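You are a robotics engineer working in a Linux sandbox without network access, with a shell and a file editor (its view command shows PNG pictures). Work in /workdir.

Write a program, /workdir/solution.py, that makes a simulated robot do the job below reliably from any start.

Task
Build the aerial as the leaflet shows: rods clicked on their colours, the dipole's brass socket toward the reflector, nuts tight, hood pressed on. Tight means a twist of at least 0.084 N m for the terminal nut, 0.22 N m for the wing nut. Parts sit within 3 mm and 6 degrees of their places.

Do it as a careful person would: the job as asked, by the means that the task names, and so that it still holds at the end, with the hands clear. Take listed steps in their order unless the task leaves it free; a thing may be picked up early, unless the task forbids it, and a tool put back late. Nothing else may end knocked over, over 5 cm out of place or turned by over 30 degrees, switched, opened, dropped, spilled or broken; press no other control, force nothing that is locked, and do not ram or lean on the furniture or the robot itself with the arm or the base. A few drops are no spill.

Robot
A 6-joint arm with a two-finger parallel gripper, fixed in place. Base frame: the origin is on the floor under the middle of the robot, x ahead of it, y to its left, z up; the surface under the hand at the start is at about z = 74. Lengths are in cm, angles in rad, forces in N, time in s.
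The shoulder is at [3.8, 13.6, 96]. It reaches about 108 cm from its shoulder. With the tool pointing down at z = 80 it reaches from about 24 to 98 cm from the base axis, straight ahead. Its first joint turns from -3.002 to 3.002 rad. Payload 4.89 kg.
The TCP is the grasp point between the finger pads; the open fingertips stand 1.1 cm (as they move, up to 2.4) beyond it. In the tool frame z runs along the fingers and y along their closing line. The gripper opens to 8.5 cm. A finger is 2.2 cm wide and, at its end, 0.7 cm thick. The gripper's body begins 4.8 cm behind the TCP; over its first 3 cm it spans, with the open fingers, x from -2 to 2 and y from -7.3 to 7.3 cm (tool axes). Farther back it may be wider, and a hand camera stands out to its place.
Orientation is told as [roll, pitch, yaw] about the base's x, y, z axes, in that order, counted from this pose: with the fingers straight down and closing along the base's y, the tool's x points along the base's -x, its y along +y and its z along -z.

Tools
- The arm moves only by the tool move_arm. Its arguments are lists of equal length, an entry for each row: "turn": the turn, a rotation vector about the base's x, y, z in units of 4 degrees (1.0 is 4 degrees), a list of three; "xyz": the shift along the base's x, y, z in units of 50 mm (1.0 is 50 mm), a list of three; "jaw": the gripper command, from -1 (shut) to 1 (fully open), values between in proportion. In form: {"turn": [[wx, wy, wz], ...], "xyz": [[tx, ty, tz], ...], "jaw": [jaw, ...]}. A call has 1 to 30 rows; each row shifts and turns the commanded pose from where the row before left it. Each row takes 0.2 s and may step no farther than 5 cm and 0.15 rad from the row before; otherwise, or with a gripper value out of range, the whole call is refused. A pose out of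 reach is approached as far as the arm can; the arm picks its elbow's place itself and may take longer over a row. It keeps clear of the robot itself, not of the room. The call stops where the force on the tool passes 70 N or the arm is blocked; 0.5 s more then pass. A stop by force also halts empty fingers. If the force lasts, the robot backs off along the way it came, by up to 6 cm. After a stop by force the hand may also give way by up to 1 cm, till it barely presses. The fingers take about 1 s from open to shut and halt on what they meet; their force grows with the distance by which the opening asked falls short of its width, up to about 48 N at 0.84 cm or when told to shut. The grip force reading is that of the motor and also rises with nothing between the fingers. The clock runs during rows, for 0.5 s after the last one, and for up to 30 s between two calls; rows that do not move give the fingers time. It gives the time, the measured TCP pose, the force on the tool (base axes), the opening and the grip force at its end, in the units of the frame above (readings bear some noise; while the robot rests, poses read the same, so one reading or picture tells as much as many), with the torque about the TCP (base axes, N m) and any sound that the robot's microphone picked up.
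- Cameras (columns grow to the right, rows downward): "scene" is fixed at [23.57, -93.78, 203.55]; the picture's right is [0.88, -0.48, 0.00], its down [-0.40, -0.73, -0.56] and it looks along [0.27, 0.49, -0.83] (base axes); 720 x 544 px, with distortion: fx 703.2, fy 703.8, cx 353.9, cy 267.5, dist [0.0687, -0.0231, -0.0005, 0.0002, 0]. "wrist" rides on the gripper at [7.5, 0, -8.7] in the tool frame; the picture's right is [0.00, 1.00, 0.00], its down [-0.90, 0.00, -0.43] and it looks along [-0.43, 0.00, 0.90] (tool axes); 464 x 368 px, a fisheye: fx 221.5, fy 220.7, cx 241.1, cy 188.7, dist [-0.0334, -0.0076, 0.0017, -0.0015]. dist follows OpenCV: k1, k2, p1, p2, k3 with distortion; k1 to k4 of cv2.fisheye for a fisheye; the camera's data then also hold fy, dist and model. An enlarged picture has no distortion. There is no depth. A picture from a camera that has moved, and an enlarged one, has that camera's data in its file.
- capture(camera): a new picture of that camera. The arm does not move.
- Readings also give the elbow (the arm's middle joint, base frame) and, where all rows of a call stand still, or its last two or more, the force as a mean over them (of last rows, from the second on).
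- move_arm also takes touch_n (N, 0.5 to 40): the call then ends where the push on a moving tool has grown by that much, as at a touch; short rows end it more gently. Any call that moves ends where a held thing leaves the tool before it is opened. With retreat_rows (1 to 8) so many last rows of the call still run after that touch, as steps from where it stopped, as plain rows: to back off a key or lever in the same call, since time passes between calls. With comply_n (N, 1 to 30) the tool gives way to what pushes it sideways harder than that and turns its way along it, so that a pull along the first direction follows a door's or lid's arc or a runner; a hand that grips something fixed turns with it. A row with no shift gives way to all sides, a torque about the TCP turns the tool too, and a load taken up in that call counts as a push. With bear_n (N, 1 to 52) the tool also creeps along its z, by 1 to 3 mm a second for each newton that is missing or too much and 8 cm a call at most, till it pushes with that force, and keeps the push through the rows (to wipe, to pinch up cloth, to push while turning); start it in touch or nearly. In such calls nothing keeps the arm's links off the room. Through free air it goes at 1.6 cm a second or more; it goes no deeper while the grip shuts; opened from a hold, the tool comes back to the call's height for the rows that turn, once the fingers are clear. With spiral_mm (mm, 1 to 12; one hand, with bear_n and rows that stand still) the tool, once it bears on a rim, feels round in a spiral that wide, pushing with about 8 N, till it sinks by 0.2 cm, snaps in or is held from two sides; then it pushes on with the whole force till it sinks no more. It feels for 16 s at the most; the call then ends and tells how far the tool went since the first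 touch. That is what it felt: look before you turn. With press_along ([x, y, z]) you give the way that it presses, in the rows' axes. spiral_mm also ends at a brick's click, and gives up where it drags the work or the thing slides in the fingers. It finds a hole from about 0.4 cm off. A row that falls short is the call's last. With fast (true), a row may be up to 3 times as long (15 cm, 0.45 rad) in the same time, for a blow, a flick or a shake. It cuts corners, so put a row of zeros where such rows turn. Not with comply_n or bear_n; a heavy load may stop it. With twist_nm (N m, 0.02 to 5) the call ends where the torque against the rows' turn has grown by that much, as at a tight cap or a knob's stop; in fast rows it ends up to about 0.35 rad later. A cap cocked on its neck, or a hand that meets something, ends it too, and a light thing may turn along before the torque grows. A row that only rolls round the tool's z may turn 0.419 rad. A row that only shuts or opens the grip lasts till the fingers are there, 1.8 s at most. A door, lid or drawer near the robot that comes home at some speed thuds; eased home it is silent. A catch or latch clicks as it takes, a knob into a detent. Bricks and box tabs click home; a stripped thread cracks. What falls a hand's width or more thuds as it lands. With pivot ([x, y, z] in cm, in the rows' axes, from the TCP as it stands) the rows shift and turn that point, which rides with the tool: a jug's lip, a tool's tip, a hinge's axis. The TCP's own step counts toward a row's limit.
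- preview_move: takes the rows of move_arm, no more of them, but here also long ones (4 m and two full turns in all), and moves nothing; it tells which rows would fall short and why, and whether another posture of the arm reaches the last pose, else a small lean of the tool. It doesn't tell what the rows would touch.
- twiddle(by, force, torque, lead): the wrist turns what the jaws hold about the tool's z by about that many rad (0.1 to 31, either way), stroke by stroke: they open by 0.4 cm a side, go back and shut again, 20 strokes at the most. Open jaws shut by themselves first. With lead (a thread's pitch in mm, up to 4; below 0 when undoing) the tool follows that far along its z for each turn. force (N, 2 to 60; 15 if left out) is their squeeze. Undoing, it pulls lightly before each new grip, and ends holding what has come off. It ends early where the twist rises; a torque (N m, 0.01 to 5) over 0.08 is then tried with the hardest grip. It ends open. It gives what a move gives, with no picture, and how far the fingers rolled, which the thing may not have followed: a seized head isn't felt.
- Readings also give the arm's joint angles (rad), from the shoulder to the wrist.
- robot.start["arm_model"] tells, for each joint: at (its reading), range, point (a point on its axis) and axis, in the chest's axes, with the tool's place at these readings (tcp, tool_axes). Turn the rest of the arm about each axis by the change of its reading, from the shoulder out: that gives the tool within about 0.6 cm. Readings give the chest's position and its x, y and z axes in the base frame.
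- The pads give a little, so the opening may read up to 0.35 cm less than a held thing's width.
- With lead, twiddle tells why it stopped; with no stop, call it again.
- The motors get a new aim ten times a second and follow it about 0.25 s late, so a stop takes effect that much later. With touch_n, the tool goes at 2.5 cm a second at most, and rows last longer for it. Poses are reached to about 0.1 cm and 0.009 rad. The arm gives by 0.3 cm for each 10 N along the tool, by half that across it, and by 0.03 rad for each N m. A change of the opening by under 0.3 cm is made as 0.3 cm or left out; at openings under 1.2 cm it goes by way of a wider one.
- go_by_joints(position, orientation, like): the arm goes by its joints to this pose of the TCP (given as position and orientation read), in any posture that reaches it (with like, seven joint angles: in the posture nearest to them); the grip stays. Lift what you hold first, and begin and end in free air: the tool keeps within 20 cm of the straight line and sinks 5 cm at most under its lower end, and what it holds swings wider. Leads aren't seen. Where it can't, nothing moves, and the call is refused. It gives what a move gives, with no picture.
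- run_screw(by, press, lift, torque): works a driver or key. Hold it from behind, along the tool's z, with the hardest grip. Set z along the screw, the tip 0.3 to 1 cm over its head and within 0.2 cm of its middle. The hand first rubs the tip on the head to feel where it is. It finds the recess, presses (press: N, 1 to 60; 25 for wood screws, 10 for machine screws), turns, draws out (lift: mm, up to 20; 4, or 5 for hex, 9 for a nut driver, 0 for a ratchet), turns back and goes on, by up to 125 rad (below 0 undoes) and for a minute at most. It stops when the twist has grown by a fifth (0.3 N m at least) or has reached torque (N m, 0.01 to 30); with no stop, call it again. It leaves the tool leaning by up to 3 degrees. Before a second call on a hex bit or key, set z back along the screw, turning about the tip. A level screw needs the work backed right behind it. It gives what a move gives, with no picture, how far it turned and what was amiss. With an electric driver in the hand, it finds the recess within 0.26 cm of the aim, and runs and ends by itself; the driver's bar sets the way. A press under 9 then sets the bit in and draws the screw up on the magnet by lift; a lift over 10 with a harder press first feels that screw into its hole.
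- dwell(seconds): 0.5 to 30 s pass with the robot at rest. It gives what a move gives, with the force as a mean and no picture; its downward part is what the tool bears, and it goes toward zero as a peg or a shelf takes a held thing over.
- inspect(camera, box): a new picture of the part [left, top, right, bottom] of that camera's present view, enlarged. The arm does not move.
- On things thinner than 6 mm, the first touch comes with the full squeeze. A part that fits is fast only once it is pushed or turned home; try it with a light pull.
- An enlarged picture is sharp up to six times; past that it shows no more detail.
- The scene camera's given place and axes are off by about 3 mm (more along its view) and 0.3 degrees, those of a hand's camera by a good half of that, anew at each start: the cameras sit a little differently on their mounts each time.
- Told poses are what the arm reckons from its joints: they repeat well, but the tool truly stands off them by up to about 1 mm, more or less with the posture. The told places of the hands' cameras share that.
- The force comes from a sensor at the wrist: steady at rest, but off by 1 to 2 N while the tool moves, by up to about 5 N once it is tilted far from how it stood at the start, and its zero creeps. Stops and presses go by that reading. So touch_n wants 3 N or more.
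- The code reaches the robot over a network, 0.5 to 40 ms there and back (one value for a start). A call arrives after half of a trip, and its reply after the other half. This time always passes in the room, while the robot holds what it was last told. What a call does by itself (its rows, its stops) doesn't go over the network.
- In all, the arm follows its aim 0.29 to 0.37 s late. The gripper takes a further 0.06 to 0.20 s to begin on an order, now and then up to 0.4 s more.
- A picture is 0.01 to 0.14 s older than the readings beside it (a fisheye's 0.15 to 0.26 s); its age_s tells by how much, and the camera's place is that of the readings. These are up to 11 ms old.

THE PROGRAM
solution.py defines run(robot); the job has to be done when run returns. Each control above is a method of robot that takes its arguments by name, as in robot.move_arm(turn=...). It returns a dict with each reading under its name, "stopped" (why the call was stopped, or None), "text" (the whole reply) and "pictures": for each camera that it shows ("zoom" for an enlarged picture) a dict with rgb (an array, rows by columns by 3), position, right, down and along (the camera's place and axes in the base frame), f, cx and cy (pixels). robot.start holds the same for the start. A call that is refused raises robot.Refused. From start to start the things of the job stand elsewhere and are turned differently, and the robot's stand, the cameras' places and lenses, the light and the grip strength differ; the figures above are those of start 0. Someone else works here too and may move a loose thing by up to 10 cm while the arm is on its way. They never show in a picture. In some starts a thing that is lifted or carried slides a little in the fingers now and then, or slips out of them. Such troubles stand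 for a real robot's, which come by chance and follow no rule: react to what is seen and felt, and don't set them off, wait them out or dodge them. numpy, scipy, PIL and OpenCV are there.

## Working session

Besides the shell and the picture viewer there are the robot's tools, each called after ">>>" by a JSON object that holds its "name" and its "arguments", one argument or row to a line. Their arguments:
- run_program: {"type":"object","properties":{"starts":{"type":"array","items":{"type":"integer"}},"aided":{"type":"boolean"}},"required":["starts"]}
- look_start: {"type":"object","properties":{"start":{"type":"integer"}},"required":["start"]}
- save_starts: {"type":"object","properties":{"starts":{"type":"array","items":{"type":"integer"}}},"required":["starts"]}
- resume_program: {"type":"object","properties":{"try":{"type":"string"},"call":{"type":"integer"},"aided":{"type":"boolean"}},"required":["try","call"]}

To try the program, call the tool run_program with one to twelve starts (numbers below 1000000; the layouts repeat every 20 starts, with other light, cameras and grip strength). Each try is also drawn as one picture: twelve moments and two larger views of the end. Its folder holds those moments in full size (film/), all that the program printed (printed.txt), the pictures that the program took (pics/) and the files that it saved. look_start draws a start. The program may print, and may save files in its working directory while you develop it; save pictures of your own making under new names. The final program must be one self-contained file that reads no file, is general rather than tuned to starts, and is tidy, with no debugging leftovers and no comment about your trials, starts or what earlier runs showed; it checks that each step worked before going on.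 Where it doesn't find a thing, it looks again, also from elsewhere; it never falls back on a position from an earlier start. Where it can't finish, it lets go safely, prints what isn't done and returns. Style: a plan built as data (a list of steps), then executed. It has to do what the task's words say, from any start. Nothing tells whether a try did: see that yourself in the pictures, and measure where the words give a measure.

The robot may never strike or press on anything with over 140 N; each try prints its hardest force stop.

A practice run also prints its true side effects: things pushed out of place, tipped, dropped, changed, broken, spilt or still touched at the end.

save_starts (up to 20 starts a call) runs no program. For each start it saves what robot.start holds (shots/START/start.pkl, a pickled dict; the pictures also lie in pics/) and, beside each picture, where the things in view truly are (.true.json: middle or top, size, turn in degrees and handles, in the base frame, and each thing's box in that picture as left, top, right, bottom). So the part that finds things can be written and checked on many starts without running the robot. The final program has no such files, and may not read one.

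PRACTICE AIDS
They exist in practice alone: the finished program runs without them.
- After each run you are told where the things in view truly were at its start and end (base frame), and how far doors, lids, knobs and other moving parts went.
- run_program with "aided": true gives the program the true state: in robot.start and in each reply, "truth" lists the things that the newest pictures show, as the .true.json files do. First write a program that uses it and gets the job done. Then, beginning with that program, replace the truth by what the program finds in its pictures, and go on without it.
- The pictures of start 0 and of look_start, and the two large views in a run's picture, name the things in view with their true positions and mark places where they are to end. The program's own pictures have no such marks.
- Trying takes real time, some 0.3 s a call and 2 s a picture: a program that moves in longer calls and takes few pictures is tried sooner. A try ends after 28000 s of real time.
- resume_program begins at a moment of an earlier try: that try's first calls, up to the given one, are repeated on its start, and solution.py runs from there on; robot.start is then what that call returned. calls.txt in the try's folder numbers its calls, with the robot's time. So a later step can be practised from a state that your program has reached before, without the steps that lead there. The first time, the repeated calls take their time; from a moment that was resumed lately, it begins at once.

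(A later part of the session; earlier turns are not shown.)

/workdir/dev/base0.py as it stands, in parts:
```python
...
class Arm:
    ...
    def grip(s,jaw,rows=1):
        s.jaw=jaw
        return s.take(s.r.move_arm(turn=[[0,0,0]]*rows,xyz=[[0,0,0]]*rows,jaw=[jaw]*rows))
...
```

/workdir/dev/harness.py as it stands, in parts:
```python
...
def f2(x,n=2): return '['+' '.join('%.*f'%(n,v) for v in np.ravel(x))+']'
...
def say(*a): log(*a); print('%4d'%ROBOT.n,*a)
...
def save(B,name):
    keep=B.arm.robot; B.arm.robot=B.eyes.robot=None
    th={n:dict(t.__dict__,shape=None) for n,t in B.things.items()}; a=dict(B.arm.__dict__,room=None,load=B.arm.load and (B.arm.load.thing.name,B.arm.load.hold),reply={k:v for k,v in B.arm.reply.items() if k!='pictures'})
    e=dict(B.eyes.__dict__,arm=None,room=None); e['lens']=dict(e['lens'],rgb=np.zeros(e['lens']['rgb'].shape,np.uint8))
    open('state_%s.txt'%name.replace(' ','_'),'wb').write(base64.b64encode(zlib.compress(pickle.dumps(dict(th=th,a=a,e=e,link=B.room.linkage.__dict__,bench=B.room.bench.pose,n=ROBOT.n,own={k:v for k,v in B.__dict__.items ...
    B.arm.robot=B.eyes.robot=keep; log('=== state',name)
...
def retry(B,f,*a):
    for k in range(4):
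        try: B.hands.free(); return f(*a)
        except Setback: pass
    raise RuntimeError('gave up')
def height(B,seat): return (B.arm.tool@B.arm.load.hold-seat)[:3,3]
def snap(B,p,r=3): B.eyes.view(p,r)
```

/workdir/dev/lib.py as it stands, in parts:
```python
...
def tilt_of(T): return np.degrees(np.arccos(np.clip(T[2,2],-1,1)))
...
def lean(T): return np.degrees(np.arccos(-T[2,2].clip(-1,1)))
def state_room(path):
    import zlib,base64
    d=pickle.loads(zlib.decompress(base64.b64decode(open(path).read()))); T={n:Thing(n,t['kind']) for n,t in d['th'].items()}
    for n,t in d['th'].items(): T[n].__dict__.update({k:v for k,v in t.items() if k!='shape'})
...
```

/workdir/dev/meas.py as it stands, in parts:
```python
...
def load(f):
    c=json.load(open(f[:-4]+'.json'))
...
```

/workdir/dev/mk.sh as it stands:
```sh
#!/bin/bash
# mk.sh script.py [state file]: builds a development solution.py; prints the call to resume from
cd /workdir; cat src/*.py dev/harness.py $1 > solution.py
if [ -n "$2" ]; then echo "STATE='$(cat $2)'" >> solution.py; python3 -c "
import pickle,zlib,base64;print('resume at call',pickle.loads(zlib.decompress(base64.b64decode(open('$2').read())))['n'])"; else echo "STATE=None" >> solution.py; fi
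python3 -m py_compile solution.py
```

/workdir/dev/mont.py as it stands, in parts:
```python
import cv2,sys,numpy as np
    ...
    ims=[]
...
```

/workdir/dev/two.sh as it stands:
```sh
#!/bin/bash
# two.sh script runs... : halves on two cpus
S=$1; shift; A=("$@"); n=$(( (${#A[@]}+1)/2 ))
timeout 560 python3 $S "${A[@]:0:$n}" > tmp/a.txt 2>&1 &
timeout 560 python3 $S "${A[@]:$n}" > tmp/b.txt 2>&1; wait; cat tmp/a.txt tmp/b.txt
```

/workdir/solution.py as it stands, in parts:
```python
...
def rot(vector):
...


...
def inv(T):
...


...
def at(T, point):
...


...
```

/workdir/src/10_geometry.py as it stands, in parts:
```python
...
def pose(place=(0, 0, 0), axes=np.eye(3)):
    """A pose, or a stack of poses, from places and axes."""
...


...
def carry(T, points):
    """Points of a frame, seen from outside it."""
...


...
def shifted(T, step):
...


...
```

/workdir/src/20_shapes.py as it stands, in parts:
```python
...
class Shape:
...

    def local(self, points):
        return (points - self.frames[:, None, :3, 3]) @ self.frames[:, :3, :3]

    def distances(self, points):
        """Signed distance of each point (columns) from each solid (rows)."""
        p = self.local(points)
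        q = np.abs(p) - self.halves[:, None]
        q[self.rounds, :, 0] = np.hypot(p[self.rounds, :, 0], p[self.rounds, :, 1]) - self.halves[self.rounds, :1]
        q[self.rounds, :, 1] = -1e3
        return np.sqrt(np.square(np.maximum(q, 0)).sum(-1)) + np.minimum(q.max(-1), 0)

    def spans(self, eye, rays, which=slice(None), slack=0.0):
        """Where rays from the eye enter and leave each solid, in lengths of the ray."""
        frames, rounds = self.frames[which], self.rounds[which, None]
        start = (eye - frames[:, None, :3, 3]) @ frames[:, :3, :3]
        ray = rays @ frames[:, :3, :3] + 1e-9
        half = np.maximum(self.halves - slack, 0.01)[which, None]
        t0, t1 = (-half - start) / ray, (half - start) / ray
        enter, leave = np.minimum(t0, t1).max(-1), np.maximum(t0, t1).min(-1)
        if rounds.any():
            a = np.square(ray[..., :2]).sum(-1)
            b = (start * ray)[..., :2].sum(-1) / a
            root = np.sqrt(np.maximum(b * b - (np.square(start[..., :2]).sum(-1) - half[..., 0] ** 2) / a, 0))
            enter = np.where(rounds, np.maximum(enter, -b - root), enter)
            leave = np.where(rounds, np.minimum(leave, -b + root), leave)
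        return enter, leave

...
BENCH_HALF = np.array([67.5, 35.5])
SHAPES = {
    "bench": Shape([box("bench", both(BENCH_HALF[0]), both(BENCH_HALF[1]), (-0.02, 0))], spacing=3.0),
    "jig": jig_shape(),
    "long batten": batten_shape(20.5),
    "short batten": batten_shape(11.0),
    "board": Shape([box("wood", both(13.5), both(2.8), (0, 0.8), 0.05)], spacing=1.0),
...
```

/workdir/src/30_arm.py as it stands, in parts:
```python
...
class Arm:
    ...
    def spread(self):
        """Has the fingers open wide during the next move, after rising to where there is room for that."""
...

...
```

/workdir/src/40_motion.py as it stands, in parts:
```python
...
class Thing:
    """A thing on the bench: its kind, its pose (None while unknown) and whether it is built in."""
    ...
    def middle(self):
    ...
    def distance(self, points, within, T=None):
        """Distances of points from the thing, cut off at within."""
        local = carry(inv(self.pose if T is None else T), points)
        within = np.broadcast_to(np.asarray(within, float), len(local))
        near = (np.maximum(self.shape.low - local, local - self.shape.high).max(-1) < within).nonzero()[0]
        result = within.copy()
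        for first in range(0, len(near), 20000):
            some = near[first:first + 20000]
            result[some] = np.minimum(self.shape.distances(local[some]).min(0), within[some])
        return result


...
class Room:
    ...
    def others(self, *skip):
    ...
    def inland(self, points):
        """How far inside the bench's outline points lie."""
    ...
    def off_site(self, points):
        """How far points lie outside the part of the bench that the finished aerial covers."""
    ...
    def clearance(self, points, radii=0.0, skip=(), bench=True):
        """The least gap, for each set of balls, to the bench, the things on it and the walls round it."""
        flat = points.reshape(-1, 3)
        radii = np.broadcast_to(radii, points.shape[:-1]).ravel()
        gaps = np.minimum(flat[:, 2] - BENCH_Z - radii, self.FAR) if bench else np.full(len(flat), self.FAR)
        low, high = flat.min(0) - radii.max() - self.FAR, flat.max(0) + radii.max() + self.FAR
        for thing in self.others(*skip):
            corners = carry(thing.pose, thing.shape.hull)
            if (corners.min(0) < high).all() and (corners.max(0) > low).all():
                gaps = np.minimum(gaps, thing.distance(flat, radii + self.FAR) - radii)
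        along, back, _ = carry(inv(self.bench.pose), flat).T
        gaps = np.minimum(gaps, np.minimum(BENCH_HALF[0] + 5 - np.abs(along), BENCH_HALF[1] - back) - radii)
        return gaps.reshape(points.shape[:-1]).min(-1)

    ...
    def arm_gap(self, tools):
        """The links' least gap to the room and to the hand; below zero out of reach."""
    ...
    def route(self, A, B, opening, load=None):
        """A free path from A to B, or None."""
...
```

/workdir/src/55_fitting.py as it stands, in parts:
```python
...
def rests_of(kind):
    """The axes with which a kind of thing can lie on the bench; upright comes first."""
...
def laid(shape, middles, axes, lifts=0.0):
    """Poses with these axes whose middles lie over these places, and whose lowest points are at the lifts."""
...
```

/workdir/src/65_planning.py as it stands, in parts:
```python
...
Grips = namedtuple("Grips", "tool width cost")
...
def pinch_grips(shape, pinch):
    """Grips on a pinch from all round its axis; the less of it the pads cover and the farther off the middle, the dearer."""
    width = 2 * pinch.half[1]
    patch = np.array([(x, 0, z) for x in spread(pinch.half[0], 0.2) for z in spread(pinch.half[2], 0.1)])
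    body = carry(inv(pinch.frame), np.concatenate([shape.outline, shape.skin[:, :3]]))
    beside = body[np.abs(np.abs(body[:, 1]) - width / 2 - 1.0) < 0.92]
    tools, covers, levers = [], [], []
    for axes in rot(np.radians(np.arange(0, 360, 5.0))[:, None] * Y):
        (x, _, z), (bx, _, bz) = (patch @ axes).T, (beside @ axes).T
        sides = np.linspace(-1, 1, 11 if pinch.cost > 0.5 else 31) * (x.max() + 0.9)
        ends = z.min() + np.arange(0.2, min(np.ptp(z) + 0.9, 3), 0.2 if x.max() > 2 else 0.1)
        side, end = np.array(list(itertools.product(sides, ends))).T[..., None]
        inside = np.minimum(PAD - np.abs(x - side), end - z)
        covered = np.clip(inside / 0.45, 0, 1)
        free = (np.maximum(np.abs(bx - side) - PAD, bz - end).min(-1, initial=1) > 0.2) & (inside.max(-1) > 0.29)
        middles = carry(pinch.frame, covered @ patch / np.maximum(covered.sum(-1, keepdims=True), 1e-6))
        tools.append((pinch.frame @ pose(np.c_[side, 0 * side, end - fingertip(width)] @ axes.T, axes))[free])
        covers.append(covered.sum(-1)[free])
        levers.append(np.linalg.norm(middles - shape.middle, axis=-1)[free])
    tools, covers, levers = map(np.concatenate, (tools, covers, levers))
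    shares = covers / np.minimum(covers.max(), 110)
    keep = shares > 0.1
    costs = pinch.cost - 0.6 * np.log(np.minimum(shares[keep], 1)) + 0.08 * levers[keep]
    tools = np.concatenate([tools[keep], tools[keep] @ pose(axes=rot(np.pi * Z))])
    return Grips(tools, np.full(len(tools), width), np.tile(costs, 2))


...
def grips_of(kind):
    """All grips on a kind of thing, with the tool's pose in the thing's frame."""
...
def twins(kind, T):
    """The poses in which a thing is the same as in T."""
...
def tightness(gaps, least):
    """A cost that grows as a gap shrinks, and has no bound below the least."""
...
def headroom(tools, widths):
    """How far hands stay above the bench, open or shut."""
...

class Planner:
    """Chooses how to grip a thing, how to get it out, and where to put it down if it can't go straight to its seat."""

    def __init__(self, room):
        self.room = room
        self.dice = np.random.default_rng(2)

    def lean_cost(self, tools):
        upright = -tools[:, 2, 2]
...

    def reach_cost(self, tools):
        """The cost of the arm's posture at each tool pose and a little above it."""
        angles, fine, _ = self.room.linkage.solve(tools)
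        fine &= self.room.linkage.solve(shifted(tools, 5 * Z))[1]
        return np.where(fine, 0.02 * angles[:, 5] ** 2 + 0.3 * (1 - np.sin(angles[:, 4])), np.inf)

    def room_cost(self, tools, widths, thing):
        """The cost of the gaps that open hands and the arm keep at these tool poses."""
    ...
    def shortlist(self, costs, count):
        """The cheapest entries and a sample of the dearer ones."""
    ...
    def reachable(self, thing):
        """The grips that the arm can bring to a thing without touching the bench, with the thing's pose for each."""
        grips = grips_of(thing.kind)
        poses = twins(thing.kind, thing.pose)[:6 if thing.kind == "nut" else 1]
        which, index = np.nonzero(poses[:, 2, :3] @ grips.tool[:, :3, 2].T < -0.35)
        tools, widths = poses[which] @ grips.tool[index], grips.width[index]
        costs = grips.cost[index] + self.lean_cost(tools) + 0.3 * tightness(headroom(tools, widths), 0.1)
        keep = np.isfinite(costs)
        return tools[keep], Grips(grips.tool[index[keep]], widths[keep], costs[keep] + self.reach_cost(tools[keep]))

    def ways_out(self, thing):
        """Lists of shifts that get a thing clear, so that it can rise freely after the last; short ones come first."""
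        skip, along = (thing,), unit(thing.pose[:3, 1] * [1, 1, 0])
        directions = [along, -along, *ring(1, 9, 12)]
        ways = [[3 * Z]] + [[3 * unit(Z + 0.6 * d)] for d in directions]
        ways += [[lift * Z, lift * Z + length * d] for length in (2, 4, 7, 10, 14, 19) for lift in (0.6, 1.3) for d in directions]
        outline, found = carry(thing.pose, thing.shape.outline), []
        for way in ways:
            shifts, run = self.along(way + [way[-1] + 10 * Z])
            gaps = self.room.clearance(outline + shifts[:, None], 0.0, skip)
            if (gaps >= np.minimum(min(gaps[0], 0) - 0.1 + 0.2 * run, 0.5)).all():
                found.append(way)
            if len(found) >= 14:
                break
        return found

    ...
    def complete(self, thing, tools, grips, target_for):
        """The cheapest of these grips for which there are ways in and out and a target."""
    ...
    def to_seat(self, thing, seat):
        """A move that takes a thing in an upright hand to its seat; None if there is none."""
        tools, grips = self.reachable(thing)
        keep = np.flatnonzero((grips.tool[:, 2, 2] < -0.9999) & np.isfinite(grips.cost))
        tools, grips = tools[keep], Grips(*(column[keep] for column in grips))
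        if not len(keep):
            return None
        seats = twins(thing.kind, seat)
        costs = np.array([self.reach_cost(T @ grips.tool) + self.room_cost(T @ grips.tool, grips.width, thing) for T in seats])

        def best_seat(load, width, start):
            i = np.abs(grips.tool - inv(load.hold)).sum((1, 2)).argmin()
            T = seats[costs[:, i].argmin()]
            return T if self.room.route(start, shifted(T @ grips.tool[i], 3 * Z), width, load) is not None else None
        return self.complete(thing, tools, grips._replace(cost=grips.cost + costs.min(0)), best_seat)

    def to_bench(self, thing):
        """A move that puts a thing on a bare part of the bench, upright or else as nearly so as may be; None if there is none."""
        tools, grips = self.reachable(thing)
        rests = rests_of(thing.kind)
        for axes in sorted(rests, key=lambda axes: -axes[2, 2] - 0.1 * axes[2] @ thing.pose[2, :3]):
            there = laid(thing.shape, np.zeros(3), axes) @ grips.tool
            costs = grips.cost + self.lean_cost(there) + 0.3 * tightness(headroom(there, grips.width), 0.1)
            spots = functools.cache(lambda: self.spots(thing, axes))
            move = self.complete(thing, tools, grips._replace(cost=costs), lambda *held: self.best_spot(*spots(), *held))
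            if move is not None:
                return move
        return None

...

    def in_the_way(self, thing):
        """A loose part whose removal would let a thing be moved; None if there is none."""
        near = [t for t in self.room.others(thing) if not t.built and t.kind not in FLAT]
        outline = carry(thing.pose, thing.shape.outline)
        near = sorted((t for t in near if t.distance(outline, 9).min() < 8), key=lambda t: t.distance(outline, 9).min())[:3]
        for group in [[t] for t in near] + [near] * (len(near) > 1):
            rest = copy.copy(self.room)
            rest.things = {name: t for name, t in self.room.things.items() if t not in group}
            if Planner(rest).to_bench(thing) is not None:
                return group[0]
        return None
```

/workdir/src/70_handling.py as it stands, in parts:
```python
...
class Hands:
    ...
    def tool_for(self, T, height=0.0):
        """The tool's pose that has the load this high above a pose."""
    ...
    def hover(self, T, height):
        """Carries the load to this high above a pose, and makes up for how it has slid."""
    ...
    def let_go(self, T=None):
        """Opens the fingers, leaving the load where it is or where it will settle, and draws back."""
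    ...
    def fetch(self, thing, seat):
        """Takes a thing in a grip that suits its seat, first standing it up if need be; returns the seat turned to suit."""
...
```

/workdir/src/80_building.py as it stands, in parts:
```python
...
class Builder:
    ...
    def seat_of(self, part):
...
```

```bash
cd /workdir && cat > dev/t18.py <<'EOF'
# flip grips against the yaw of the lying part, in an empty room
exec(open('/workdir/dev/lib.py').read())
room=state_room('runs/024_start20/state_found.txt'); P=Planner(room)
for t in room.things.values(): t.pose=None
base=room.linkage.base
for k,side in (('red rod',rot(-np.pi/2*Y)),('nut',rot(-np.pi/2*Y)),('wing nut',rot(np.pi/2*X))):
    G=grips_of(k); sh=SHAPES[k]; th=Thing(k)
    A=laid(sh,np.zeros(3),side)@G.tool; B=laid(sh,np.zeros(3),np.eye(3))@G.tool
    c=G.cost+P.lean_cost(A)+P.lean_cost(B); ok=np.flatnonzero(np.isfinite(c))
    c=c[ok]+.3*tightness(headroom(A[ok],G.width[ok]),.1)+.3*tightness(headroom(B[ok],G.width[ok]),.1); ok=ok[np.isfinite(c)]; c=c[np.isfinite(c)]
    print(k,len(ok))
    for r in (40,55,70,85):
        s=''
        for yaw in range(0,360,30):
            ax=rot(np.radians(yaw)*Z)@side; ax=rot((np.radians(yaw)-np.arctan2(ax[1,2],ax[0,2]))*Z)@ax
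            T=laid(sh,np.array([base[0]+r,0,0.]),ax)@G.tool[ok]
            cc=c+P.reach_cost(T)+tightness(room.arm_gap(T)-1,.2); i=cc.argmin()
            s+=' %3d:%4.1f(l%d)'%(yaw,cc[i],lean(T[i]))
        print('  r',r,s)
EOF
timeout 500 python3 dev/t18.py
```

```text
red rod 23
  r 40    0: 1.7(l45)  30: 1.8(l45)  60: 1.9(l45)  90: 1.9(l45) 120: 1.8(l45) 150: inf(l54) 180: inf(l54) 210: inf(l54) 240: 1.8(l45) 270: 1.8(l45) 300: 1.7(l45) 330: 1.7(l45)
  r 55    0: 1.7(l45)  30: 1.8(l45)  60: 1.9(l45)  90: 1.9(l45) 120: 1.8(l45) 150: 1.7(l45) 180: 1.7(l45) 210: 1.8(l44) 240: 1.9(l45) 270: 1.8(l45) 300: 1.8(l45) 330: 1.7(l45)
  r 70    0: 1.7(l45)  30: 1.8(l45)  60: 1.9(l45)  90: 1.9(l45) 120: 1.8(l45) 150: 1.7(l45) 180: 1.7(l45) 210: 1.8(l44) 240: 1.9(l45) 270: 1.8(l45) 300: 1.8(l45) 330: 1.7(l45)
  r 85    0: inf(l54)  30: inf(l54)  60: inf(l54)  90: 1.9(l45) 120: 1.8(l45) 150: 1.7(l45) 180: 1.7(l45) 210: 1.8(l44) 240: 1.9(l45) 270: 1.8(l45) 300: inf(l54) 330: inf(l54)
nut 22
  r 40    0: 2.0(l54)  30: 2.0(l54)  60: 2.3(l49)  90: 2.2(l49) 120: 2.2(l49) 150: inf(l49) 180: inf(l49) 210: inf(l49) 240: 2.1(l54) 270: 2.1(l54) 300: 2.0(l54) 330: 2.0(l54)
  r 55    0: 2.0(l54)  30: 2.0(l54)  60: 2.3(l49)  90: 2.2(l49) 120: 2.2(l49) 150: 2.1(l49) 180: 2.1(l49) 210: 2.2(l49) 240: 2.2(l54) 270: 2.1(l54) 300: 2.0(l54) 330: 2.0(l54)
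  r 70    0: inf(l49)  30: 2.1(l49)  60: 2.3(l49)  90: 2.2(l49) 120: 2.2(l49) 150: 2.1(l49) 180: 2.1(l49) 210: 2.2(l49) 240: 2.2(l54) 270: 2.1(l54) 300: 2.1(l54) 330: 2.1(l49)
  r 85    0: inf(l49)  30: inf(l49)  60: inf(l49)  90: 2.2(l49) 120: 2.2(l49) 150: 2.1(l49) 180: 2.1(l49) 210: 2.1(l49) 240: 2.2(l54) 270: 2.1(l54) 300: inf(l49) 330: inf(l49)
wing nut 14
  r 40    0: 1.5(l54)  30: 1.5(l54)  60: inf(l54)  90: inf(l54) 120: 1.7(l54) 150: inf(l54) 180: inf(l54) 210: inf(l54) 240: 1.6(l55) 270: 1.5(l54) 300: 1.5(l54) 330: 1.5(l54)
  r 55    0: 1.5(l54)  30: 1.5(l54)  60: inf(l54)  90: inf(l54) 120: 1.7(l54) 150: 2.2(l54) 180: inf(l54) 210: 1.7(l54) 240: 1.6(l55) 270: 1.6(l54) 300: 1.5(l54) 330: 1.5(l54)
  r 70    0: inf(l54)  30: inf(l54)  60: inf(l54)  90: inf(l54) 120: 1.7(l54) 150: 2.1(l54) 180: inf(l54) 210: 1.7(l54) 240: 1.7(l55) 270: 1.6(l54) 300: 1.5(l54) 330: inf(l54)
  r 85    0: inf(l54)  30: inf(l54)  60: inf(l54)  90: inf(l54) 120: 1.7(l54) 150: 2.1(l54) 180: inf(l54) 210: 1.7(l54) 240: 1.7(l55) 270: 1.6(l54) 300: inf(l54) 330: inf(l54)
```

```bash
cd /workdir && python3 - <<'EOF'
import re
p='src/65_planning.py'; s=open(p).read()
s=s.replace("    keep = shares > 0.1\n","    keep = shares > 0.025\n")
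old=s[s.index("class Planner:"):s.index("    def reach_cost")]
new='''def lean_cost(tools):
    upright = -tools[:, 2, 2]
    return np.where(upright > 0.35, 0.4 * (1 - upright) + 3 * np.maximum(0.6 - upright, 0), np.inf)


def bench_cost(T, grips):
    """The cost of the hand's lean and of its nearness to the bench, for each grip on a thing in a pose."""
    costs = lean_cost(T[:3, :3] @ grips.tool[:, :3, :3])
    some = np.isfinite(costs)
    costs[some] += 0.3 * tightness(headroom(T @ grips.tool[some], grips.width[some]), 0.08)
    return costs


@functools.cache
def righting_grips(kind, rest):
    """The best grips that stand a thing up from one of its rests: one for each side that the camera may be on."""
    grips, (upright, lying) = grips_of(kind), laid(SHAPES[kind], np.zeros((2, 3)), rests_of(kind)[[0, rest]])
    costs = grips.cost + bench_cost(upright, grips) + bench_cost(lying, grips)
    sides = (lying[:3, :3] @ grips.tool[:, :3, 0].T)[::2].sum(0) > 0
    best = [np.flatnonzero(sides == side)[costs[sides == side].argmin()] for side in (False, True)]
    return [(grips.tool[i], grips.width[i], costs[i]) for i in best if np.isfinite(costs[i])]


class Planner:
    """Chooses how to grip a thing, how to get it out, and where to put it down if it can't go straight to its seat."""

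    def __init__(self, room):
        self.room = room
        self.dice = np.random.default_rng(2)

'''
s=s.replace(old,new)
old=s[s.index("        poses = twins(thing.kind, thing.pose)[:6"):s.index("    def ways_out")]
new='''        poses = twins(thing.kind, thing.pose)[:6 if thing.kind == "nut" else 1]
        costs = np.array([grips.cost + bench_cost(T, grips) for T in poses])
        which, index = np.nonzero(np.isfinite(costs))
        tools = poses[which] @ grips.tool[index]
        return tools, Grips(grips.tool[index], grips.width[index], costs[which, index] + self.reach_cost(tools))

'''
s=s.replace(old,new)
old=s[s.index("        rests = rests_of(thing.kind)\n        for axes in sorted"):s.index("    def in_the_way")]
new='''        ups = rests_of(thing.kind)[:, 2]
        for rest in np.argsort(-ups[:, 2] - 0.1 * ups @ thing.pose[2, :3]):
            costs = grips.cost + bench_cost(laid(thing.shape, np.zeros(3), rests_of(thing.kind)[rest]), grips)
            spots = functools.cache(lambda: self.spots(thing, rest))
            move = self.complete(thing, tools, grips._replace(cost=costs), lambda *held: self.best_spot(*spots(), *held))
            if move is not None:
                return move
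        return None

    def spot_for(self, load, tool, width):
        """A bare spot for what the hand holds, in the rest that is nearest to how it hangs; None if there is none."""
        load.thing.pose = tool @ load.hold
        rest = np.argmax(rests_of(load.thing.kind)[:, 2] @ load.thing.pose[2, :3])
        return self.best_spot(*self.spots(load.thing, rest), load, width, tool)

    def spots(self, thing, rest):
        """Poses on the bench in a rest, and their costs: cheap is what is roomy, near by and handy for the next grip."""
        room, base, shape = self.room, self.room.linkage.base, thing.shape
        places = carry(room.bench.pose, [(x, y, 0) for x in spread(BENCH_HALF[0], 3) for y in spread(BENCH_HALF[1], 3)])
        radii = np.linalg.norm((places - base)[:, :2], axis=1)
        places = places[(radii > 34) & (radii < 78) & (room.inland(places) > 7)]
        axes = rot(spread(np.pi, np.pi / 6)[:, None] * Z) @ rests_of(thing.kind)[rest]
        poses = laid(shape, np.repeat(places, len(axes), 0), np.tile(axes, (len(places), 1, 1)))
        marks = carry(poses, shape.middle + np.linspace(-1, 1, 5)[:, None] * shape.high[1] * Y).reshape(-1, 3)
        free = np.min([t.distance(marks, 12) for t in room.others(thing)] + [room.off_site(marks) + 2, room.inland(marks) + 2], 0)
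        middles = at(poses, shape.middle)
        costs = 20 * tightness(free.reshape(-1, 5).min(-1) - 2.5, 1.5) + 0.012 * np.linalg.norm(middles - thing.middle(), axis=1)
        costs += np.square((np.linalg.norm((middles - base)[:, :2], axis=1) - 56) / 35)
        some = self.shortlist(costs, 700)
        poses, costs = poses[some], costs[some]
        onward = [cost + self.reach_cost(poses @ tool) + 6 * self.room_cost(poses @ tool, np.full(len(some), width), thing)
                  for tool, width, cost in righting_grips(thing.kind, rest) if len(some)]
        return poses, costs + (np.min(onward, 0) if onward else 0)

    def best_spot(self, poses, costs, load, width, start):
        tools = poses @ inv(load.hold)
        costs = costs + self.reach_cost(tools)
        some = self.shortlist(costs, 150)
        if not len(some):
            return None
        costs = costs[some] + 6 * self.room_cost(tools[some], np.full(len(some), width), load.thing)
        for i in some[np.argsort(costs)[:min(np.isfinite(costs).sum(), 4)]]:
            if self.room.route(start, shifted(tools[i], 2 * Z), width, load) is not None:
                return poses[i]
        return None

'''
s=s.replace(old,new)
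open(p,'w').write(s)
EOF
sed -i 's/P.lean_cost/lean_cost/g' dev/t18.py
timeout 200 python3 dev/t18.py | cut -c1-200; timeout 300 python3 dev/t14.py runs/024_start20/state_found.txt
```

```text
red rod 97
  r 40    0: 1.7(l45)  30: 1.8(l45)  60: 1.9(l45)  90: 1.9(l45) 120: 1.8(l45) 150: inf(l54) 180: inf(l54) 210: inf(l54) 240: 1.8(l45) 270: 1.8(l45) 300: 1.7(l45) 330: 1.7(l45)
  r 55    0: 1.7(l45)  30: 1.8(l45)  60: 1.9(l45)  90: 1.9(l45) 120: 1.8(l45) 150: 1.7(l45) 180: 1.7(l45) 210: 1.8(l44) 240: 1.9(l45) 270: 1.8(l45) 300: 1.8(l45) 330: 1.7(l45)
  r 70    0: 1.7(l45)  30: 1.8(l45)  60: 1.9(l45)  90: 1.9(l45) 120: 1.8(l45) 150: 1.7(l45) 180: 1.7(l45) 210: 1.8(l44) 240: 1.9(l45) 270: 1.8(l45) 300: 1.8(l45) 330: 1.7(l45)
  r 85    0: inf(l54)  30: inf(l54)  60: inf(l54)  90: 1.9(l45) 120: 1.8(l45) 150: 1.7(l45) 180: 1.7(l45) 210: 1.8(l44) 240: 1.9(l45) 270: 1.8(l45) 300: inf(l54) 330: inf(l54)
nut 40
  r 40    0: 2.0(l54)  30: 2.0(l54)  60: 2.3(l49)  90: 2.2(l49) 120: 2.2(l49) 150: inf(l49) 180: inf(l49) 210: inf(l49) 240: 2.1(l54) 270: 2.1(l54) 300: 2.0(l54) 330: 2.0(l54)
  r 55    0: 2.0(l54)  30: 2.0(l54)  60: 2.3(l49)  90: 2.2(l49) 120: 2.2(l49) 150: 2.1(l49) 180: 2.1(l49) 210: 2.2(l49) 240: 2.2(l54) 270: 2.1(l54) 300: 2.0(l54) 330: 2.0(l54)
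  r 70    0: inf(l49)  30: 2.1(l49)  60: 2.3(l49)  90: 2.2(l49) 120: 2.2(l49) 150: 2.1(l49) 180: 2.1(l49) 210: 2.2(l49) 240: 2.2(l54) 270: 2.1(l54) 300: 2.1(l54) 330: 2.1(l49)
  r 85    0: inf(l49)  30: inf(l49)  60: inf(l49)  90: 2.2(l49) 120: 2.2(l49) 150: 2.1(l49) 180: 2.1(l49) 210: 2.1(l49) 240: 2.2(l54) 270: 2.1(l54) 300: inf(l49) 330: inf(l49)
wing nut 14
  r 40    0: 1.5(l54)  30: 1.5(l54)  60: inf(l54)  90: inf(l54) 120: 1.7(l54) 150: inf(l54) 180: inf(l54) 210: inf(l54) 240: 1.6(l55) 270: 1.5(l54) 300: 1.5(l54) 330: 1.5(l54)
  r 55    0: 1.5(l54)  30: 1.5(l54)  60: inf(l54)  90: inf(l54) 120: 1.7(l54) 150: 2.2(l54) 180: inf(l54) 210: 1.7(l54) 240: 1.6(l55) 270: 1.6(l54) 300: 1.5(l54) 330: 1.5(l54)
  r 70    0: inf(l54)  30: inf(l54)  60: inf(l54)  90: inf(l54) 120: 1.7(l54) 150: 2.1(l54) 180: inf(l54) 210: 1.7(l54) 240: 1.7(l55) 270: 1.6(l54) 300: 1.5(l54) 330: inf(l54)
  r 85    0: inf(l54)  30: inf(l54)  60: inf(l54)  90: inf(l54) 120: 1.7(l54) 150: 2.1(l54) 180: inf(l54) 210: 1.7(l54) 240: 1.7(l55) 270: 1.6(l54) 300: inf(l54) 330: inf(l54)
xt 135 clear dipole[1>0 w4.2 l1/0 o3]; clear balun[0>0 w1.8 l0/0 o3]; clear yellow rod[88>0 w2.5 l28/59 o2]; clear blue rod[89>0 w2.5 l44/45 o3]; reflec w1.8 l5/0 o3; wing n[94>89 w3.7 l5/0 o3][89>0 w3.7 l54/34 o3] w3.7 l0/0 o3; dipole w4.2 l0/0 o3; balun w1.8 l0/0 o3; first [89>0 w1.3 l54/34 o3] w1.3 l0/0 o3; second[153>89 w1.3 l19/65 o3][89>0 w1.3 l49/40 o3] w1.3 l0/0 o3; hood w4.2 l7/0 o3; red ro[85>0 w2.5 l20/65 o3] w2.0 l0/0 o3; orange[93>0 w2.5 l33/60 o3] w2.0 l0/0 o3; yellow w2.0 l0/0 o3; green [86>0 w2.5 l41/45 o3] w2.0 l0/0 o3; blue r w2.0 l0/0 o3
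```

```bash
cd /workdir && python3 - <<'EOF'
p='src/20_shapes.py'; s=open(p).read()
old=s[s.index("    def local(self, points):"):s.index("    def spans(self")]
new='''    def distances(self, points):
        """Signed distance of each point (columns) from each solid (rows)."""
        back = inv(self.frames)
        p = np.abs(back[:, :3, :3] @ points.T + back[:, :3, 3:])
        p[self.rounds, 0] = np.hypot(p[self.rounds, 0], p[self.rounds, 1])
        p[self.rounds, 1] = -1e3
        q = p - self.halves[..., None]
        return np.sqrt(np.square(np.maximum(q, 0)).sum(1)) + np.minimum(q.max(1), 0)

'''
s=s.replace(old,new); open(p,'w').write(s)
p='src/40_motion.py'; s=open(p).read()
s=s.replace("near = (np.maximum(self.shape.low - local, local - self.shape.high).max(-1) < within).nonzero()[0]",
"near = np.flatnonzero(np.maximum.reduce([*np.maximum(self.shape.low - local, local - self.shape.high).T]) < within)")
s=s.replace("for first in range(0, len(near), 20000):\n            some = near[first:first + 20000]","for first in range(0, len(near), 4000):\n            some = near[first:first + 4000]")
s=s.replace("low, high = flat.min(0) - radii.max() - self.FAR, flat.max(0) + radii.max() + self.FAR","reach = radii.max() + self.FAR\n        low, high = np.array([(column.min() - reach, column.max() + reach) for column in flat.T]).T")
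open(p,'w').write(s)
p='src/65_planning.py'; s=open(p).read()
s=s.replace("keep = np.flatnonzero((grips.tool[:, 2, 2] < -0.9999) & np.isfinite(grips.cost))","keep = self.shortlist(np.where(grips.tool[:, 2, 2] < -0.9999, grips.cost, np.inf), 60 if thing.kind == \"nut\" else 400)")
open(p,'w').write(s)
EOF
grep -n "\.local(" src/*.py; timeout 400 python3 dev/t14.py runs/024_start20/state_found.txt; dev/two.sh dev/t14.py runs/023_start{41,42,43,44,46,47,48,49,50}
```

```text
xt 13 clear dipole[1>0 w4.2 l1/0 o3]; clear balun[0>0 w1.8 l0/0 o3]; clear yellow rod[88>0 w2.5 l28/59 o2]; clear blue rod[89>0 w2.5 l44/45 o3]; reflec w1.8 l5/0 o3; wing n[94>89 w3.7 l5/0 o3][89>0 w3.7 l54/34 o3] w3.7 l0/0 o3; dipole w4.2 l0/0 o3; balun w1.8 l0/0 o3; first [89>0 w1.3 l54/34 o3] w1.3 l0/0 o3; second[153>89 w1.3 l19/65 o3][89>0 w1.3 l49/40 o3] w1.3 l0/0 o3; hood w4.2 l7/0 o3; red ro[85>0 w2.5 l20/65 o3] w2.0 l0/0 o3; orange[93>0 w2.5 l33/60 o3] w2.0 l0/0 o3; yellow w2.0 l0/0 o3; green [86>0 w2.5 l41/45 o3] w2.0 l0/0 o3; blue r w2.0 l0/0 o3
41 11 clear red rod[87>0 w2.5 l42/45 o3]; clear yellow rod[89>0 w2.5 l59/29 o3]; clear blue rod[88>0 w2.5 l68/19 o3]; reflec w1.8 l1/0 o3; wing n[90>89 w3.7 l1/0 o3][89>0 w3.7 l54/34 o3] w3.7 l0/0 o3; dipole w4.2 l0/0 o3; balun w1.8 l0/0 o3; first [91>0 w1.3 l56/34 o3] w1.3 l0/0 o3; second[89>0 w1.3 l49/40 o3] w1.3 l0/0 o3; hood w4.2 l11/0 o3; red ro w2.0 l0/0 o3; orange[88>0 w2.5 l43/45 o3] w2.0 l0/0 o3; yellow w2.0 l0/0 o3; green [90>0 w2.5 l45/45 o3] w2.0 l0/0 o3; blue r w2.0 l0/0 o3
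42 8 clear dipole[0>0 w4.2 l0/0 o3]; clear second nut[89>0 w1.3 l54/34 o3]; clear red rod[87>0 w2.5 l42/45 o3]; clear yellow rod[87>0 w2.5 l52/34 o3]; clear green rod[88>0 w2.5 l43/45 o3]; reflec w1.8 l1/0 o3; wing n[90>89 w3.7 l0/0 o3][89>0 w3.7 l54/34 o3] w3.7 l0/0 o3; dipole w4.2 l0/0 o3; balun w1.8 l0/0 o3; first [90>0 w1.3 l50/40 o3] w1.3 l0/0 o3; second w1.3 l0/0 o3; hood w4.2 l0/0 o3; red ro w2.0 l0/0 o3; orange[88>0 w2.5 l43/45 o3] w2.0 l0/0 o3; yellow w2.0 l0/0 o3; green  w2.0 l0/0 o3; blue r[87>0 w2.5 l42/45 o3] w2.0 l0/0 o3
43 16 clear dipole[0>0 w4.2 l0/0 o3]; clear red rod[88>0 w2.5 l43/45 o3]; clear orange rod[86>0 w2.5 l41/45 o3]; clear yellow rodBLOCKED by None ; clear blue rodBLOCKED by red rod [0>0 w2.0 l0/0 o3] then BLOCKED by None ; reflec w1.8 l0/0 o3; wing n[89>0 w3.7 l54/34 o3] w3.7 l0/0 o3; dipole w4.2 l0/0 o3; balun w1.8 l0/0 o3; first [90>89 w1.3 l0/0 o3][89>0 w1.3 l54/34 o3] w1.3 l0/0 o3; second[89>0 w1.3 l54/34 o3] w1.3 l0/0 o3; hood w4.2 l0/0 o3; red ro w2.0 l0/0 o3; orange w2.0 l0/0 o3; yellowBLOCKED by None BLOCKED by None BLOCKED by None BLOCKED by None  FAILED; green [87>89 w2.5 l2/0 o3][89>0 w2.5 l45/45 o3] w2.0 l0/0 o3; blue r[87>0 w2.5 l22/65 o2] w2.0 l0/0 o3
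44 8 clear balun[0>0 w1.3 l0/0 o3]; clear first nut[89>0 w1.3 l24/65 o3]; clear hood[4>0 w4.2 l2/4 o3]; clear red rod[87>0 w2.5 l22/65 o3]; clear green rod[87>0 w2.5 l42/45 o3]; reflec w1.8 l1/0 o3; wing n[90>0 w3.7 l55/34 o3] w3.7 l0/0 o3; dipole w4.2 l0/0 o3; balun w1.8 l0/0 o3; first  w1.3 l0/0 o3; second[90>0 w1.3 l40/50 o3] w1.3 l0/0 o3; hood w4.2 l0/0 o3; red ro w2.0 l0/0 o3; orange[87>0 w2.5 l27/60 o3] w2.0 l0/0 o3; yellow[88>89 w2.5 l3/4 o3][89>0 w2.5 l45/45 o3] w2.0 l0/0 o3; green  w2.0 l0/0 o3; blue r[87>0 w2.5 l27/59 o3] w2.0 l0/0 o3
46 12 clear dipole[0>0 w4.2 l0/0 o3]; clear red rod[88>0 w2.5 l43/45 o3]; clear yellow rod[89>0 w2.5 l44/45 o4]; clear green rod[87>0 w2.5 l42/45 o3]; reflec w1.8 l9/0 o3; wing n[90>89 w3.7 l0/0 o3][89>0 w3.7 l54/34 o3] w3.7 l0/0 o3; dipole w4.2 l0/0 o3; balun w1.8 l0/0 o3; first [90>89 w1.3 l0/0 o3][89>0 w1.3 l54/34 o3] w1.3 l0/0 o3; second[89>0 w1.3 l49/40 o3] w1.3 l0/0 o3; hood w4.2 l0/0 o3; red ro w2.0 l0/0 o3; orange[86>0 w2.5 l41/45 o3] w2.0 l0/0 o3; yellow w2.0 l0/0 o3; green  w2.0 l0/0 o3; blue rBLOCKED by None BLOCKED by None BLOCKED by None BLOCKED by None  FAILED
47 12 clear red rod[89>0 w2.5 l44/45 o2]; clear yellow rod[87>0 w2.5 l42/45 o3]; clear blue rod[88>0 w2.5 l43/45 o3]; reflec w1.8 l1/0 o7; wing n[89>0 w3.7 l54/34 o3] w3.7 l0/0 o3; dipole w4.2 l0/0 o3; balun w1.8 l25/0 o3; first [87>0 w1.3 l52/34 o3] w1.3 l0/0 o3; second[89>0 w1.3 l49/40 o3] w1.3 l0/0 o3; hood w4.2 l0/0 o3; red ro w2.0 l0/0 o3; orange[87>0 w2.5 l27/60 o3] w2.0 l0/0 o3; yellow w2.0 l0/0 o3; green [86>0 w2.5 l41/45 o3] w2.0 l0/0 o3; blue r w2.0 l0/0 o3
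48 8 clear dipole[0>0 w4.2 l0/0 o3]; clear red rod[88>89 w2.5 l1/0 o3]; clear green rod[84>0 w2.5 l39/45 o2]; reflec w1.8 l1/0 o3; wing n[91>89 w1.7 l1/0 o3][89>0 w3.7 l54/34 o3] w3.7 l0/0 o3; dipole w4.2 l0/0 o3; balun w1.8 l12/0 o3; first [89>0 w1.3 l54/34 o3] w1.3 l0/0 o3; second[89>0 w1.3 l54/34 o3] w1.3 l0/0 o3; hood w4.2 l0/0 o3; red ro[89>0 w2.5 l45/45 o3] w2.0 l0/0 o3; orange[88>0 w2.5 l43/45 o3] w2.0 l0/0 o3; yellow[87>0 w2.5 l42/45 o3] w2.0 l0/0 o3; green  w2.0 l0/0 o3; blue r[88>0 w2.5 l43/45 o3] w2.0 l0/0 o3
49 18 clear red rod[88>89 w3.0 l5/4 o3]; clear green rod[88>89 w3.0 l1/0 o4]; reflecBLOCKED by None BLOCKED by None BLOCKED by None BLOCKED by None  FAILED; wing n[90>0 w3.7 l55/34 o3] w3.7 l0/0 o3; dipole w4.2 l46/0 o3; balun w1.8 l1/0 o3; first [90>0 w1.3 l40/50 o3] w1.3 l0/0 o3; second[91>89 w1.3 l1/0 o3][89>0 w1.3 l54/34 o3] w1.3 l0/0 o3; hood w4.2 l0/0 o3; red ro[89>0 w2.5 l40/49 o3] w2.0 l0/0 o3; orange[88>0 w2.5 l43/45 o3] w2.0 l0/0 o3; yellow[89>0 w2.5 l29/60 o3] w2.0 l0/0 o3; green [89>0 w2.5 l24/65 o3] w2.0 l0/0 o3; blue r[87>0 w2.5 l42/45 o3] w2.0 l0/0 o3
50 8 clear balun[0>0 w1.3 l0/0 o3]; clear second nut[89>0 w1.3 l24/65 o3]; clear hood[0>0 w4.2 l0/0 o3]; clear red rod[88>0 w2.5 l28/60 o3]; clear yellow rod[89>0 w2.5 l39/50 o3]; reflec w1.8 l2/0 o3; wing n[89>0 w3.7 l54/34 o3] w3.7 l0/0 o3; dipole w4.2 l18/0 o3; balun w1.8 l0/0 o3; first [89>0 w1.3 l54/34 o3] w1.3 l0/0 o3; second w1.3 l0/0 o3; hood w4.2 l0/0 o3; red ro w2.0 l0/0 o3; orange[90>0 w2.5 l45/45 o3] w2.0 l0/0 o3; yellow w2.0 l0/0 o3; green [87>0 w2.5 l42/45 o3] w2.0 l0/0 o3; blue r[87>89 w2.5 l2/0 o3][89>0 w2.5 l45/45 o3] w2.0 l0/0 o3
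```

```bash
cd /workdir && cat dev/e1.py
cat > dev/s1.py <<'EOF'
def script(B):
    T=B.things; a=B.arm; H=B.hands
    retry(B,B.find,T['jig']); save(B,'found')
    retry(B,B.clear,T['jig']); save(B,'clear')
    def go():
        B.seat=seat=H.fetch(T['reflector'],B.seat_of(T['reflector'])); H.hover(seat,2.2)
    retry(B,go); save(B,'refl'); seat=B.seat
    a.move(H.tool_for(seat,-.05),step=.2,touch_n=4); say(f2(height(B,seat)))
    if height(B,seat)[2]>.3: a.move(a.aim,rest=9,bear_n=8,spiral_mm=4); say(f2(height(B,seat)),a.reply['text'][-500:])
    H.let_go(seat); T['reflector'].built=True; snap(B,seat[:3,3]); save(B,'refl done')
    def go():
        B.seat=seat=H.fetch(T['wing nut'],B.seat_of(T['wing nut'])); H.hover(seat,1.4)
    retry(B,go); save(B,'wing')
EOF
dev/mk.sh dev/s1.py
```

```text
def run(robot):
    a=Arm(robot)
    z=83.6
    def G(yaw,z): return pose([66.28,12.76,z],yawm(yaw)@TOOL_DOWN)
    a.jaw=2*1.7/FULL_OPENING-1
    a.move(G(5,z+5))
    a.move(G(5,z),touch_n=5); say(a,'in')
    out=[]
    for i in range(30):
        a.move(a.aim@pose(axes=rot(Z*.08)),loaded=True,rest=1); d=a.reply
        print((round(d['orientation'][2],2),a.torque[2].item(),d['opening'],*[l for l in a.reply['text'].split('\n') if not l.startswith(SKIP+('mean force',))]),end=' ')
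    hand(robot)
    a.set_jaws(4.6); say(a,'open'); hand(robot)
    a.move(shifted(a.aim,Z*5))
```

>>> {"name": "run_program", "arguments": {
  "starts": [42],
  "aided": true
}}

```text
start 42: the program crashed; ended at 242 s after 178 calls; force stops 0; side effects: none; picture: runs/027_start42/film.png
truly, at the start (base frame, cm): reflector bar middle [43.0, -41.6, 75.0], turned -178.0 degrees; balun board middle [86.3, -29.4, 74.6], turned -152.0 degrees; wing nut middle [47.5, -22.8, 74.7], turned 133.0 degrees; folded dipole middle [62.4, -31.6, 76.1], turned 40.0 degrees; terminal nut middle [49.4, -29.5, 74.6], turned -51.0 degrees; terminal nut middle [51.7, -10.0, 74.6], turned 105.0 degrees; weather hood middle [61.4, -55.3, 75.4], turned 109.0 degrees; director rod middle [46.5, 13.1, 75.0], turned -90.0 degrees; director rod middle [44.7, 24.5, 75.0], turned -93.0 degrees; director rod middle [62.1, 18.4, 75.0], turned 147.0 degrees; director rod middle [54.1, 3.3, 75.0], turned -151.0 degrees; director rod middle [61.8, 45.4, 75.0], turned -125.0 degrees; short batten middle [56.2, -35.1, 75.2], turned -93.0 degrees; narrow board middle [58.3, -46.8, 74.4], turned -90.0 degrees
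truly, at the end (base frame, cm): reflector bar middle [61.3, 12.7, 79.8], turned -90.0 degrees; balun board middle [86.3, -29.4, 74.6], turned -152.0 degrees; wing nut middle [47.5, -22.8, 74.7], turned 133.0 degrees; folded dipole middle [74.5, -35.0, 76.1], turned 15.0 degrees; terminal nut middle [49.4, -29.5, 74.6], turned -51.0 degrees; terminal nut middle [47.8, -20.0, 74.8], turned 136.0 degrees; director rod middle [45.1, 43.0, 75.5], turned 165.0 degrees; director rod middle [44.7, 24.5, 75.0], turned -93.0 degrees; director rod middle [44.8, -5.0, 75.5], turned 15.0 degrees; director rod middle [74.6, 33.8, 75.5], turned 105.0 degrees; director rod middle [61.8, 45.4, 75.0], turned -125.0 degrees; long batten middle [55.9, 28.6, 75.2], turned -86.0 degrees; leaflet middle [84.4, 4.0, 87.3], turned -84.0 degrees
 175 [0.09 -0.05 -0.02]
 178 SETBACK the wing nut can't be seen from near by op [1.81, 2.89, 2.89, None]
 178 SETBACK the wing nut can't be seen from near by op [1.81, 2.89, 2.89, None]
 178 SETBACK the wing nut can't be seen from near by op [1.81, 2.89, 2.89, None]
 178 SETBACK the wing nut can't be seen from near by op [1.81, 2.89, 2.89, None]
Traceback (most recent call last):
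  File "solution.py", line 1807, in run
    script(B)
    ~~~~~~^^^
  File "solution.py", line 1827, in script
    retry(B,go); save(B,'wing')
    ~~~~~^^^^^^
  File "solution.py", line 1812, in retry
    raise RuntimeError('gave up')
RuntimeError: gave up
```

```bash
cd /workdir && cat runs/027_start42/log.txt; python3 - <<'EOF'
exec(open('/workdir/dev/lib.py').read())
room=state_room('runs/027_start42/state_refl_done.txt')
for n,t in room.things.items(): print(n,None if t.pose is None else (t.middle().round(1),tilt_of(t.pose).round()))
EOF
```

```text
  21 identify missing []
  48 === state found
  57 study dipole True [62.4 -31.5 76.1] tilt 0 lift 0.01 ERR [0.04 0.08 0.03] tilt 0/0
  57 pick dipole w4.20 lean 0/0 hold [1.72 -0.50 1.29] out [-1.5 0.4 2.6] to [75.0 -34.9 75.2] tilt 0
  63   gripped 4.2
  65   in_hand dipole near [0.01 -0.01 0.00][-0.0 -0.0 0.0] 0.48 far [0.02 -0.01 0.02][-0.0 -0.7 0.0] 0.53 ERR [0.04 0.05 -0.06] tilt 0/0
  67     move_arm {'touch_n': 3} 8 p [75.45 -36.51 77.47] F [0.0 -0.1 1.1] M [0.00 0.02 0.01] op 4.2  
  78 study second nut True [51.8 -10.0 74.6] tilt 89 lift 0.01 ERR [0.06 0.02 0.03] tilt 90/90
  78 pick second nut w1.32 lean 54/34 hold [-0.37 0.00 2.60] out [0.0 0.0 3.0] to [47.9 -20.0 74.0] tilt 0
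  84   gripped 1.27
  86   in_hand second nut near [-0.12 -0.04 -0.00][-0.0 0.0 0.0] 0.74 far [-0.06 -0.06 -0.09][-0.0 0.0 0.0] 0.68 ERR [0.07 -0.06 0.01] tilt 0/1
  88     move_arm {'touch_n': 3} 8 p [46.59 -18.71 76.68] F [-1.9 -0.1 1.9] M [0.15 -0.08 0.12] op 1.27 stopped in row 8: touch 
 100 study red rod True [46.4 13.1 75.0] tilt 89 lift 0.03 ERR [-0.08 0.02 0.04] tilt 90/90
 100 pick red rod w2.52 lean 44/45 hold [-0.94 0.00 2.55] out [0.0 0.0 3.0] to [44.9 43.0 75.2] tilt 0
 106   gripped 2.56
 108   in_hand red rod near [0.04 -0.05 0.00][0.0 -0.0 0.0] 0.78 far [0.02 -0.04 0.11][0.0 3.1 -0.0] 0.81 ERR [-0.16 0.03 -0.01] tilt 0/0
 110     move_arm {'touch_n': 3} 8 p [42.50 43.66 76.69] F [-2.5 -1.5 0.5] M [0.20 -0.17 0.22] op 2.56 stopped in row 8: touch 
 122 study yellow rod True [62.1 18.4 75.0] tilt 90 lift 0.04 ERR [-0.04 0.01 0.05] tilt 90/90
 122 pick yellow rod w2.52 lean 50/39 hold [1.08 0.00 2.47] out [-0.4 1.5 2.6] to [44.9 -5.0 75.2] tilt 0
 128   gripped 2.56
 130   in_hand yellow rod near [-0.02 -0.03 -0.00][-0.0 0.0 0.0] 0.51 far [0.09 -0.04 -0.18][-0.0 1.2 0.0] 0.61 ERR [0.07 -0.01 -0.06] tilt 0/1
 132     move_arm {'touch_n': 3} 8 p [47.18 -4.33 76.62] F [4.6 0.2 0.7] M [-0.05 0.53 -0.01] op 2.56  
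 143 study green rod True [54.0 3.4 75.1] tilt 89 lift 0.05 ERR [-0.07 0.07 0.06] tilt 90/90
 143 pick green rod w2.52 lean 44/45 hold [-0.94 0.00 2.55] out [0.0 0.0 3.0] to [74.5 34.0 75.2] tilt 0
 149   gripped 2.56
 151   in_hand green rod near [0.07 0.03 0.00][0.0 -0.0 0.0] 0.71 far [0.12 0.03 -0.08][0.0 2.0 0.0] 0.59 ERR [-0.07 0.26 -0.03] tilt 0/0
 153     move_arm {'touch_n': 3} 8 p [73.85 36.27 76.70] F [-0.4 0.5 4.2] M [0.23 0.16 -0.02] op 2.56  
 155 === state clear
 165 study reflector True [43.1 -41.6 75.0] tilt 0 lift -0.05 ERR [0.06 -0.02 -0.04] tilt 0/0
 165 pick reflector w1.80 lean 0/0 hold [-2.52 0.00 2.33] out [0.0 0.0 3.0] to [61.2 12.8 80.0] tilt 0
 171   gripped 1.81
 173   in_hand reflector near [0.00 -0.06 0.00][-0.0 0.0 0.0] 0.70 far [-0.06 -0.08 0.05][0.0 -1.4 -0.0] 0.68 ERR [0.03 0.02 -0.06] tilt 0/0
 174 === state refl
 175     move_arm {'touch_n': 4} 12 p [58.82 12.81 82.09] F [-0.4 0.3 0.0] M [-0.03 -0.06 0.00] op 1.81  
 175 [0.09 -0.05 -0.02]
 178 === state refl done
 178 SETBACK the wing nut can't be seen from near by op [1.81, 2.89, 2.89, None]
 178 SETBACK the wing nut can't be seen from near by op [1.81, 2.89, 2.89, None]
 178 SETBACK the wing nut can't be seen from near by op [1.81, 2.89, 2.89, None]
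 178 SETBACK the wing nut can't be seen from near by op [1.81, 2.89, 2.89, None]
jig (array([61.3, -4.9, 77.9]), np.float64(0.0))
leaflet (array([84.4,  4. , 87.3]), np.float64(0.0))
board (array([ 58.3, -46.8,  74.4]), np.float64(0.0))
long batten (array([55.8, 28.6, 75.2]), np.float64(0.0))
short batten (array([ 56.3, -35.1,  75.2]), np.float64(0.0))
dipole (array([ 74.5, -35. ,  76.1]), np.float64(0.0))
red rod (array([44.9, 43. , 75.5]), np.float64(0.0))
orange rod (array([44.6, 24.5, 75.1]), np.float64(92.0))
yellow rod (array([44.9, -5. , 75.5]), np.float64(0.0))
green rod (array([74.5, 34. , 75.5]), np.float64(0.0))
blue rod (array([61.7, 45.3, 75.1]), np.float64(94.0))
reflector (array([61.2, 12.8, 79.8]), np.float64(0.0))
hood (array([ 61.4, -55.3,  75.3]), np.float64(1.0))
balun (array([ 86.3, -29.3,  74.5]), np.float64(0.0))
first nut (array([ 49.6, -29.4,  74.6]), np.float64(90.0))
second nut (array([ 47.9, -20. ,  74.8]), np.float64(0.0))
wing nut (array([102.9,  -8.6,  74.9]), np.float64(48.0))
```

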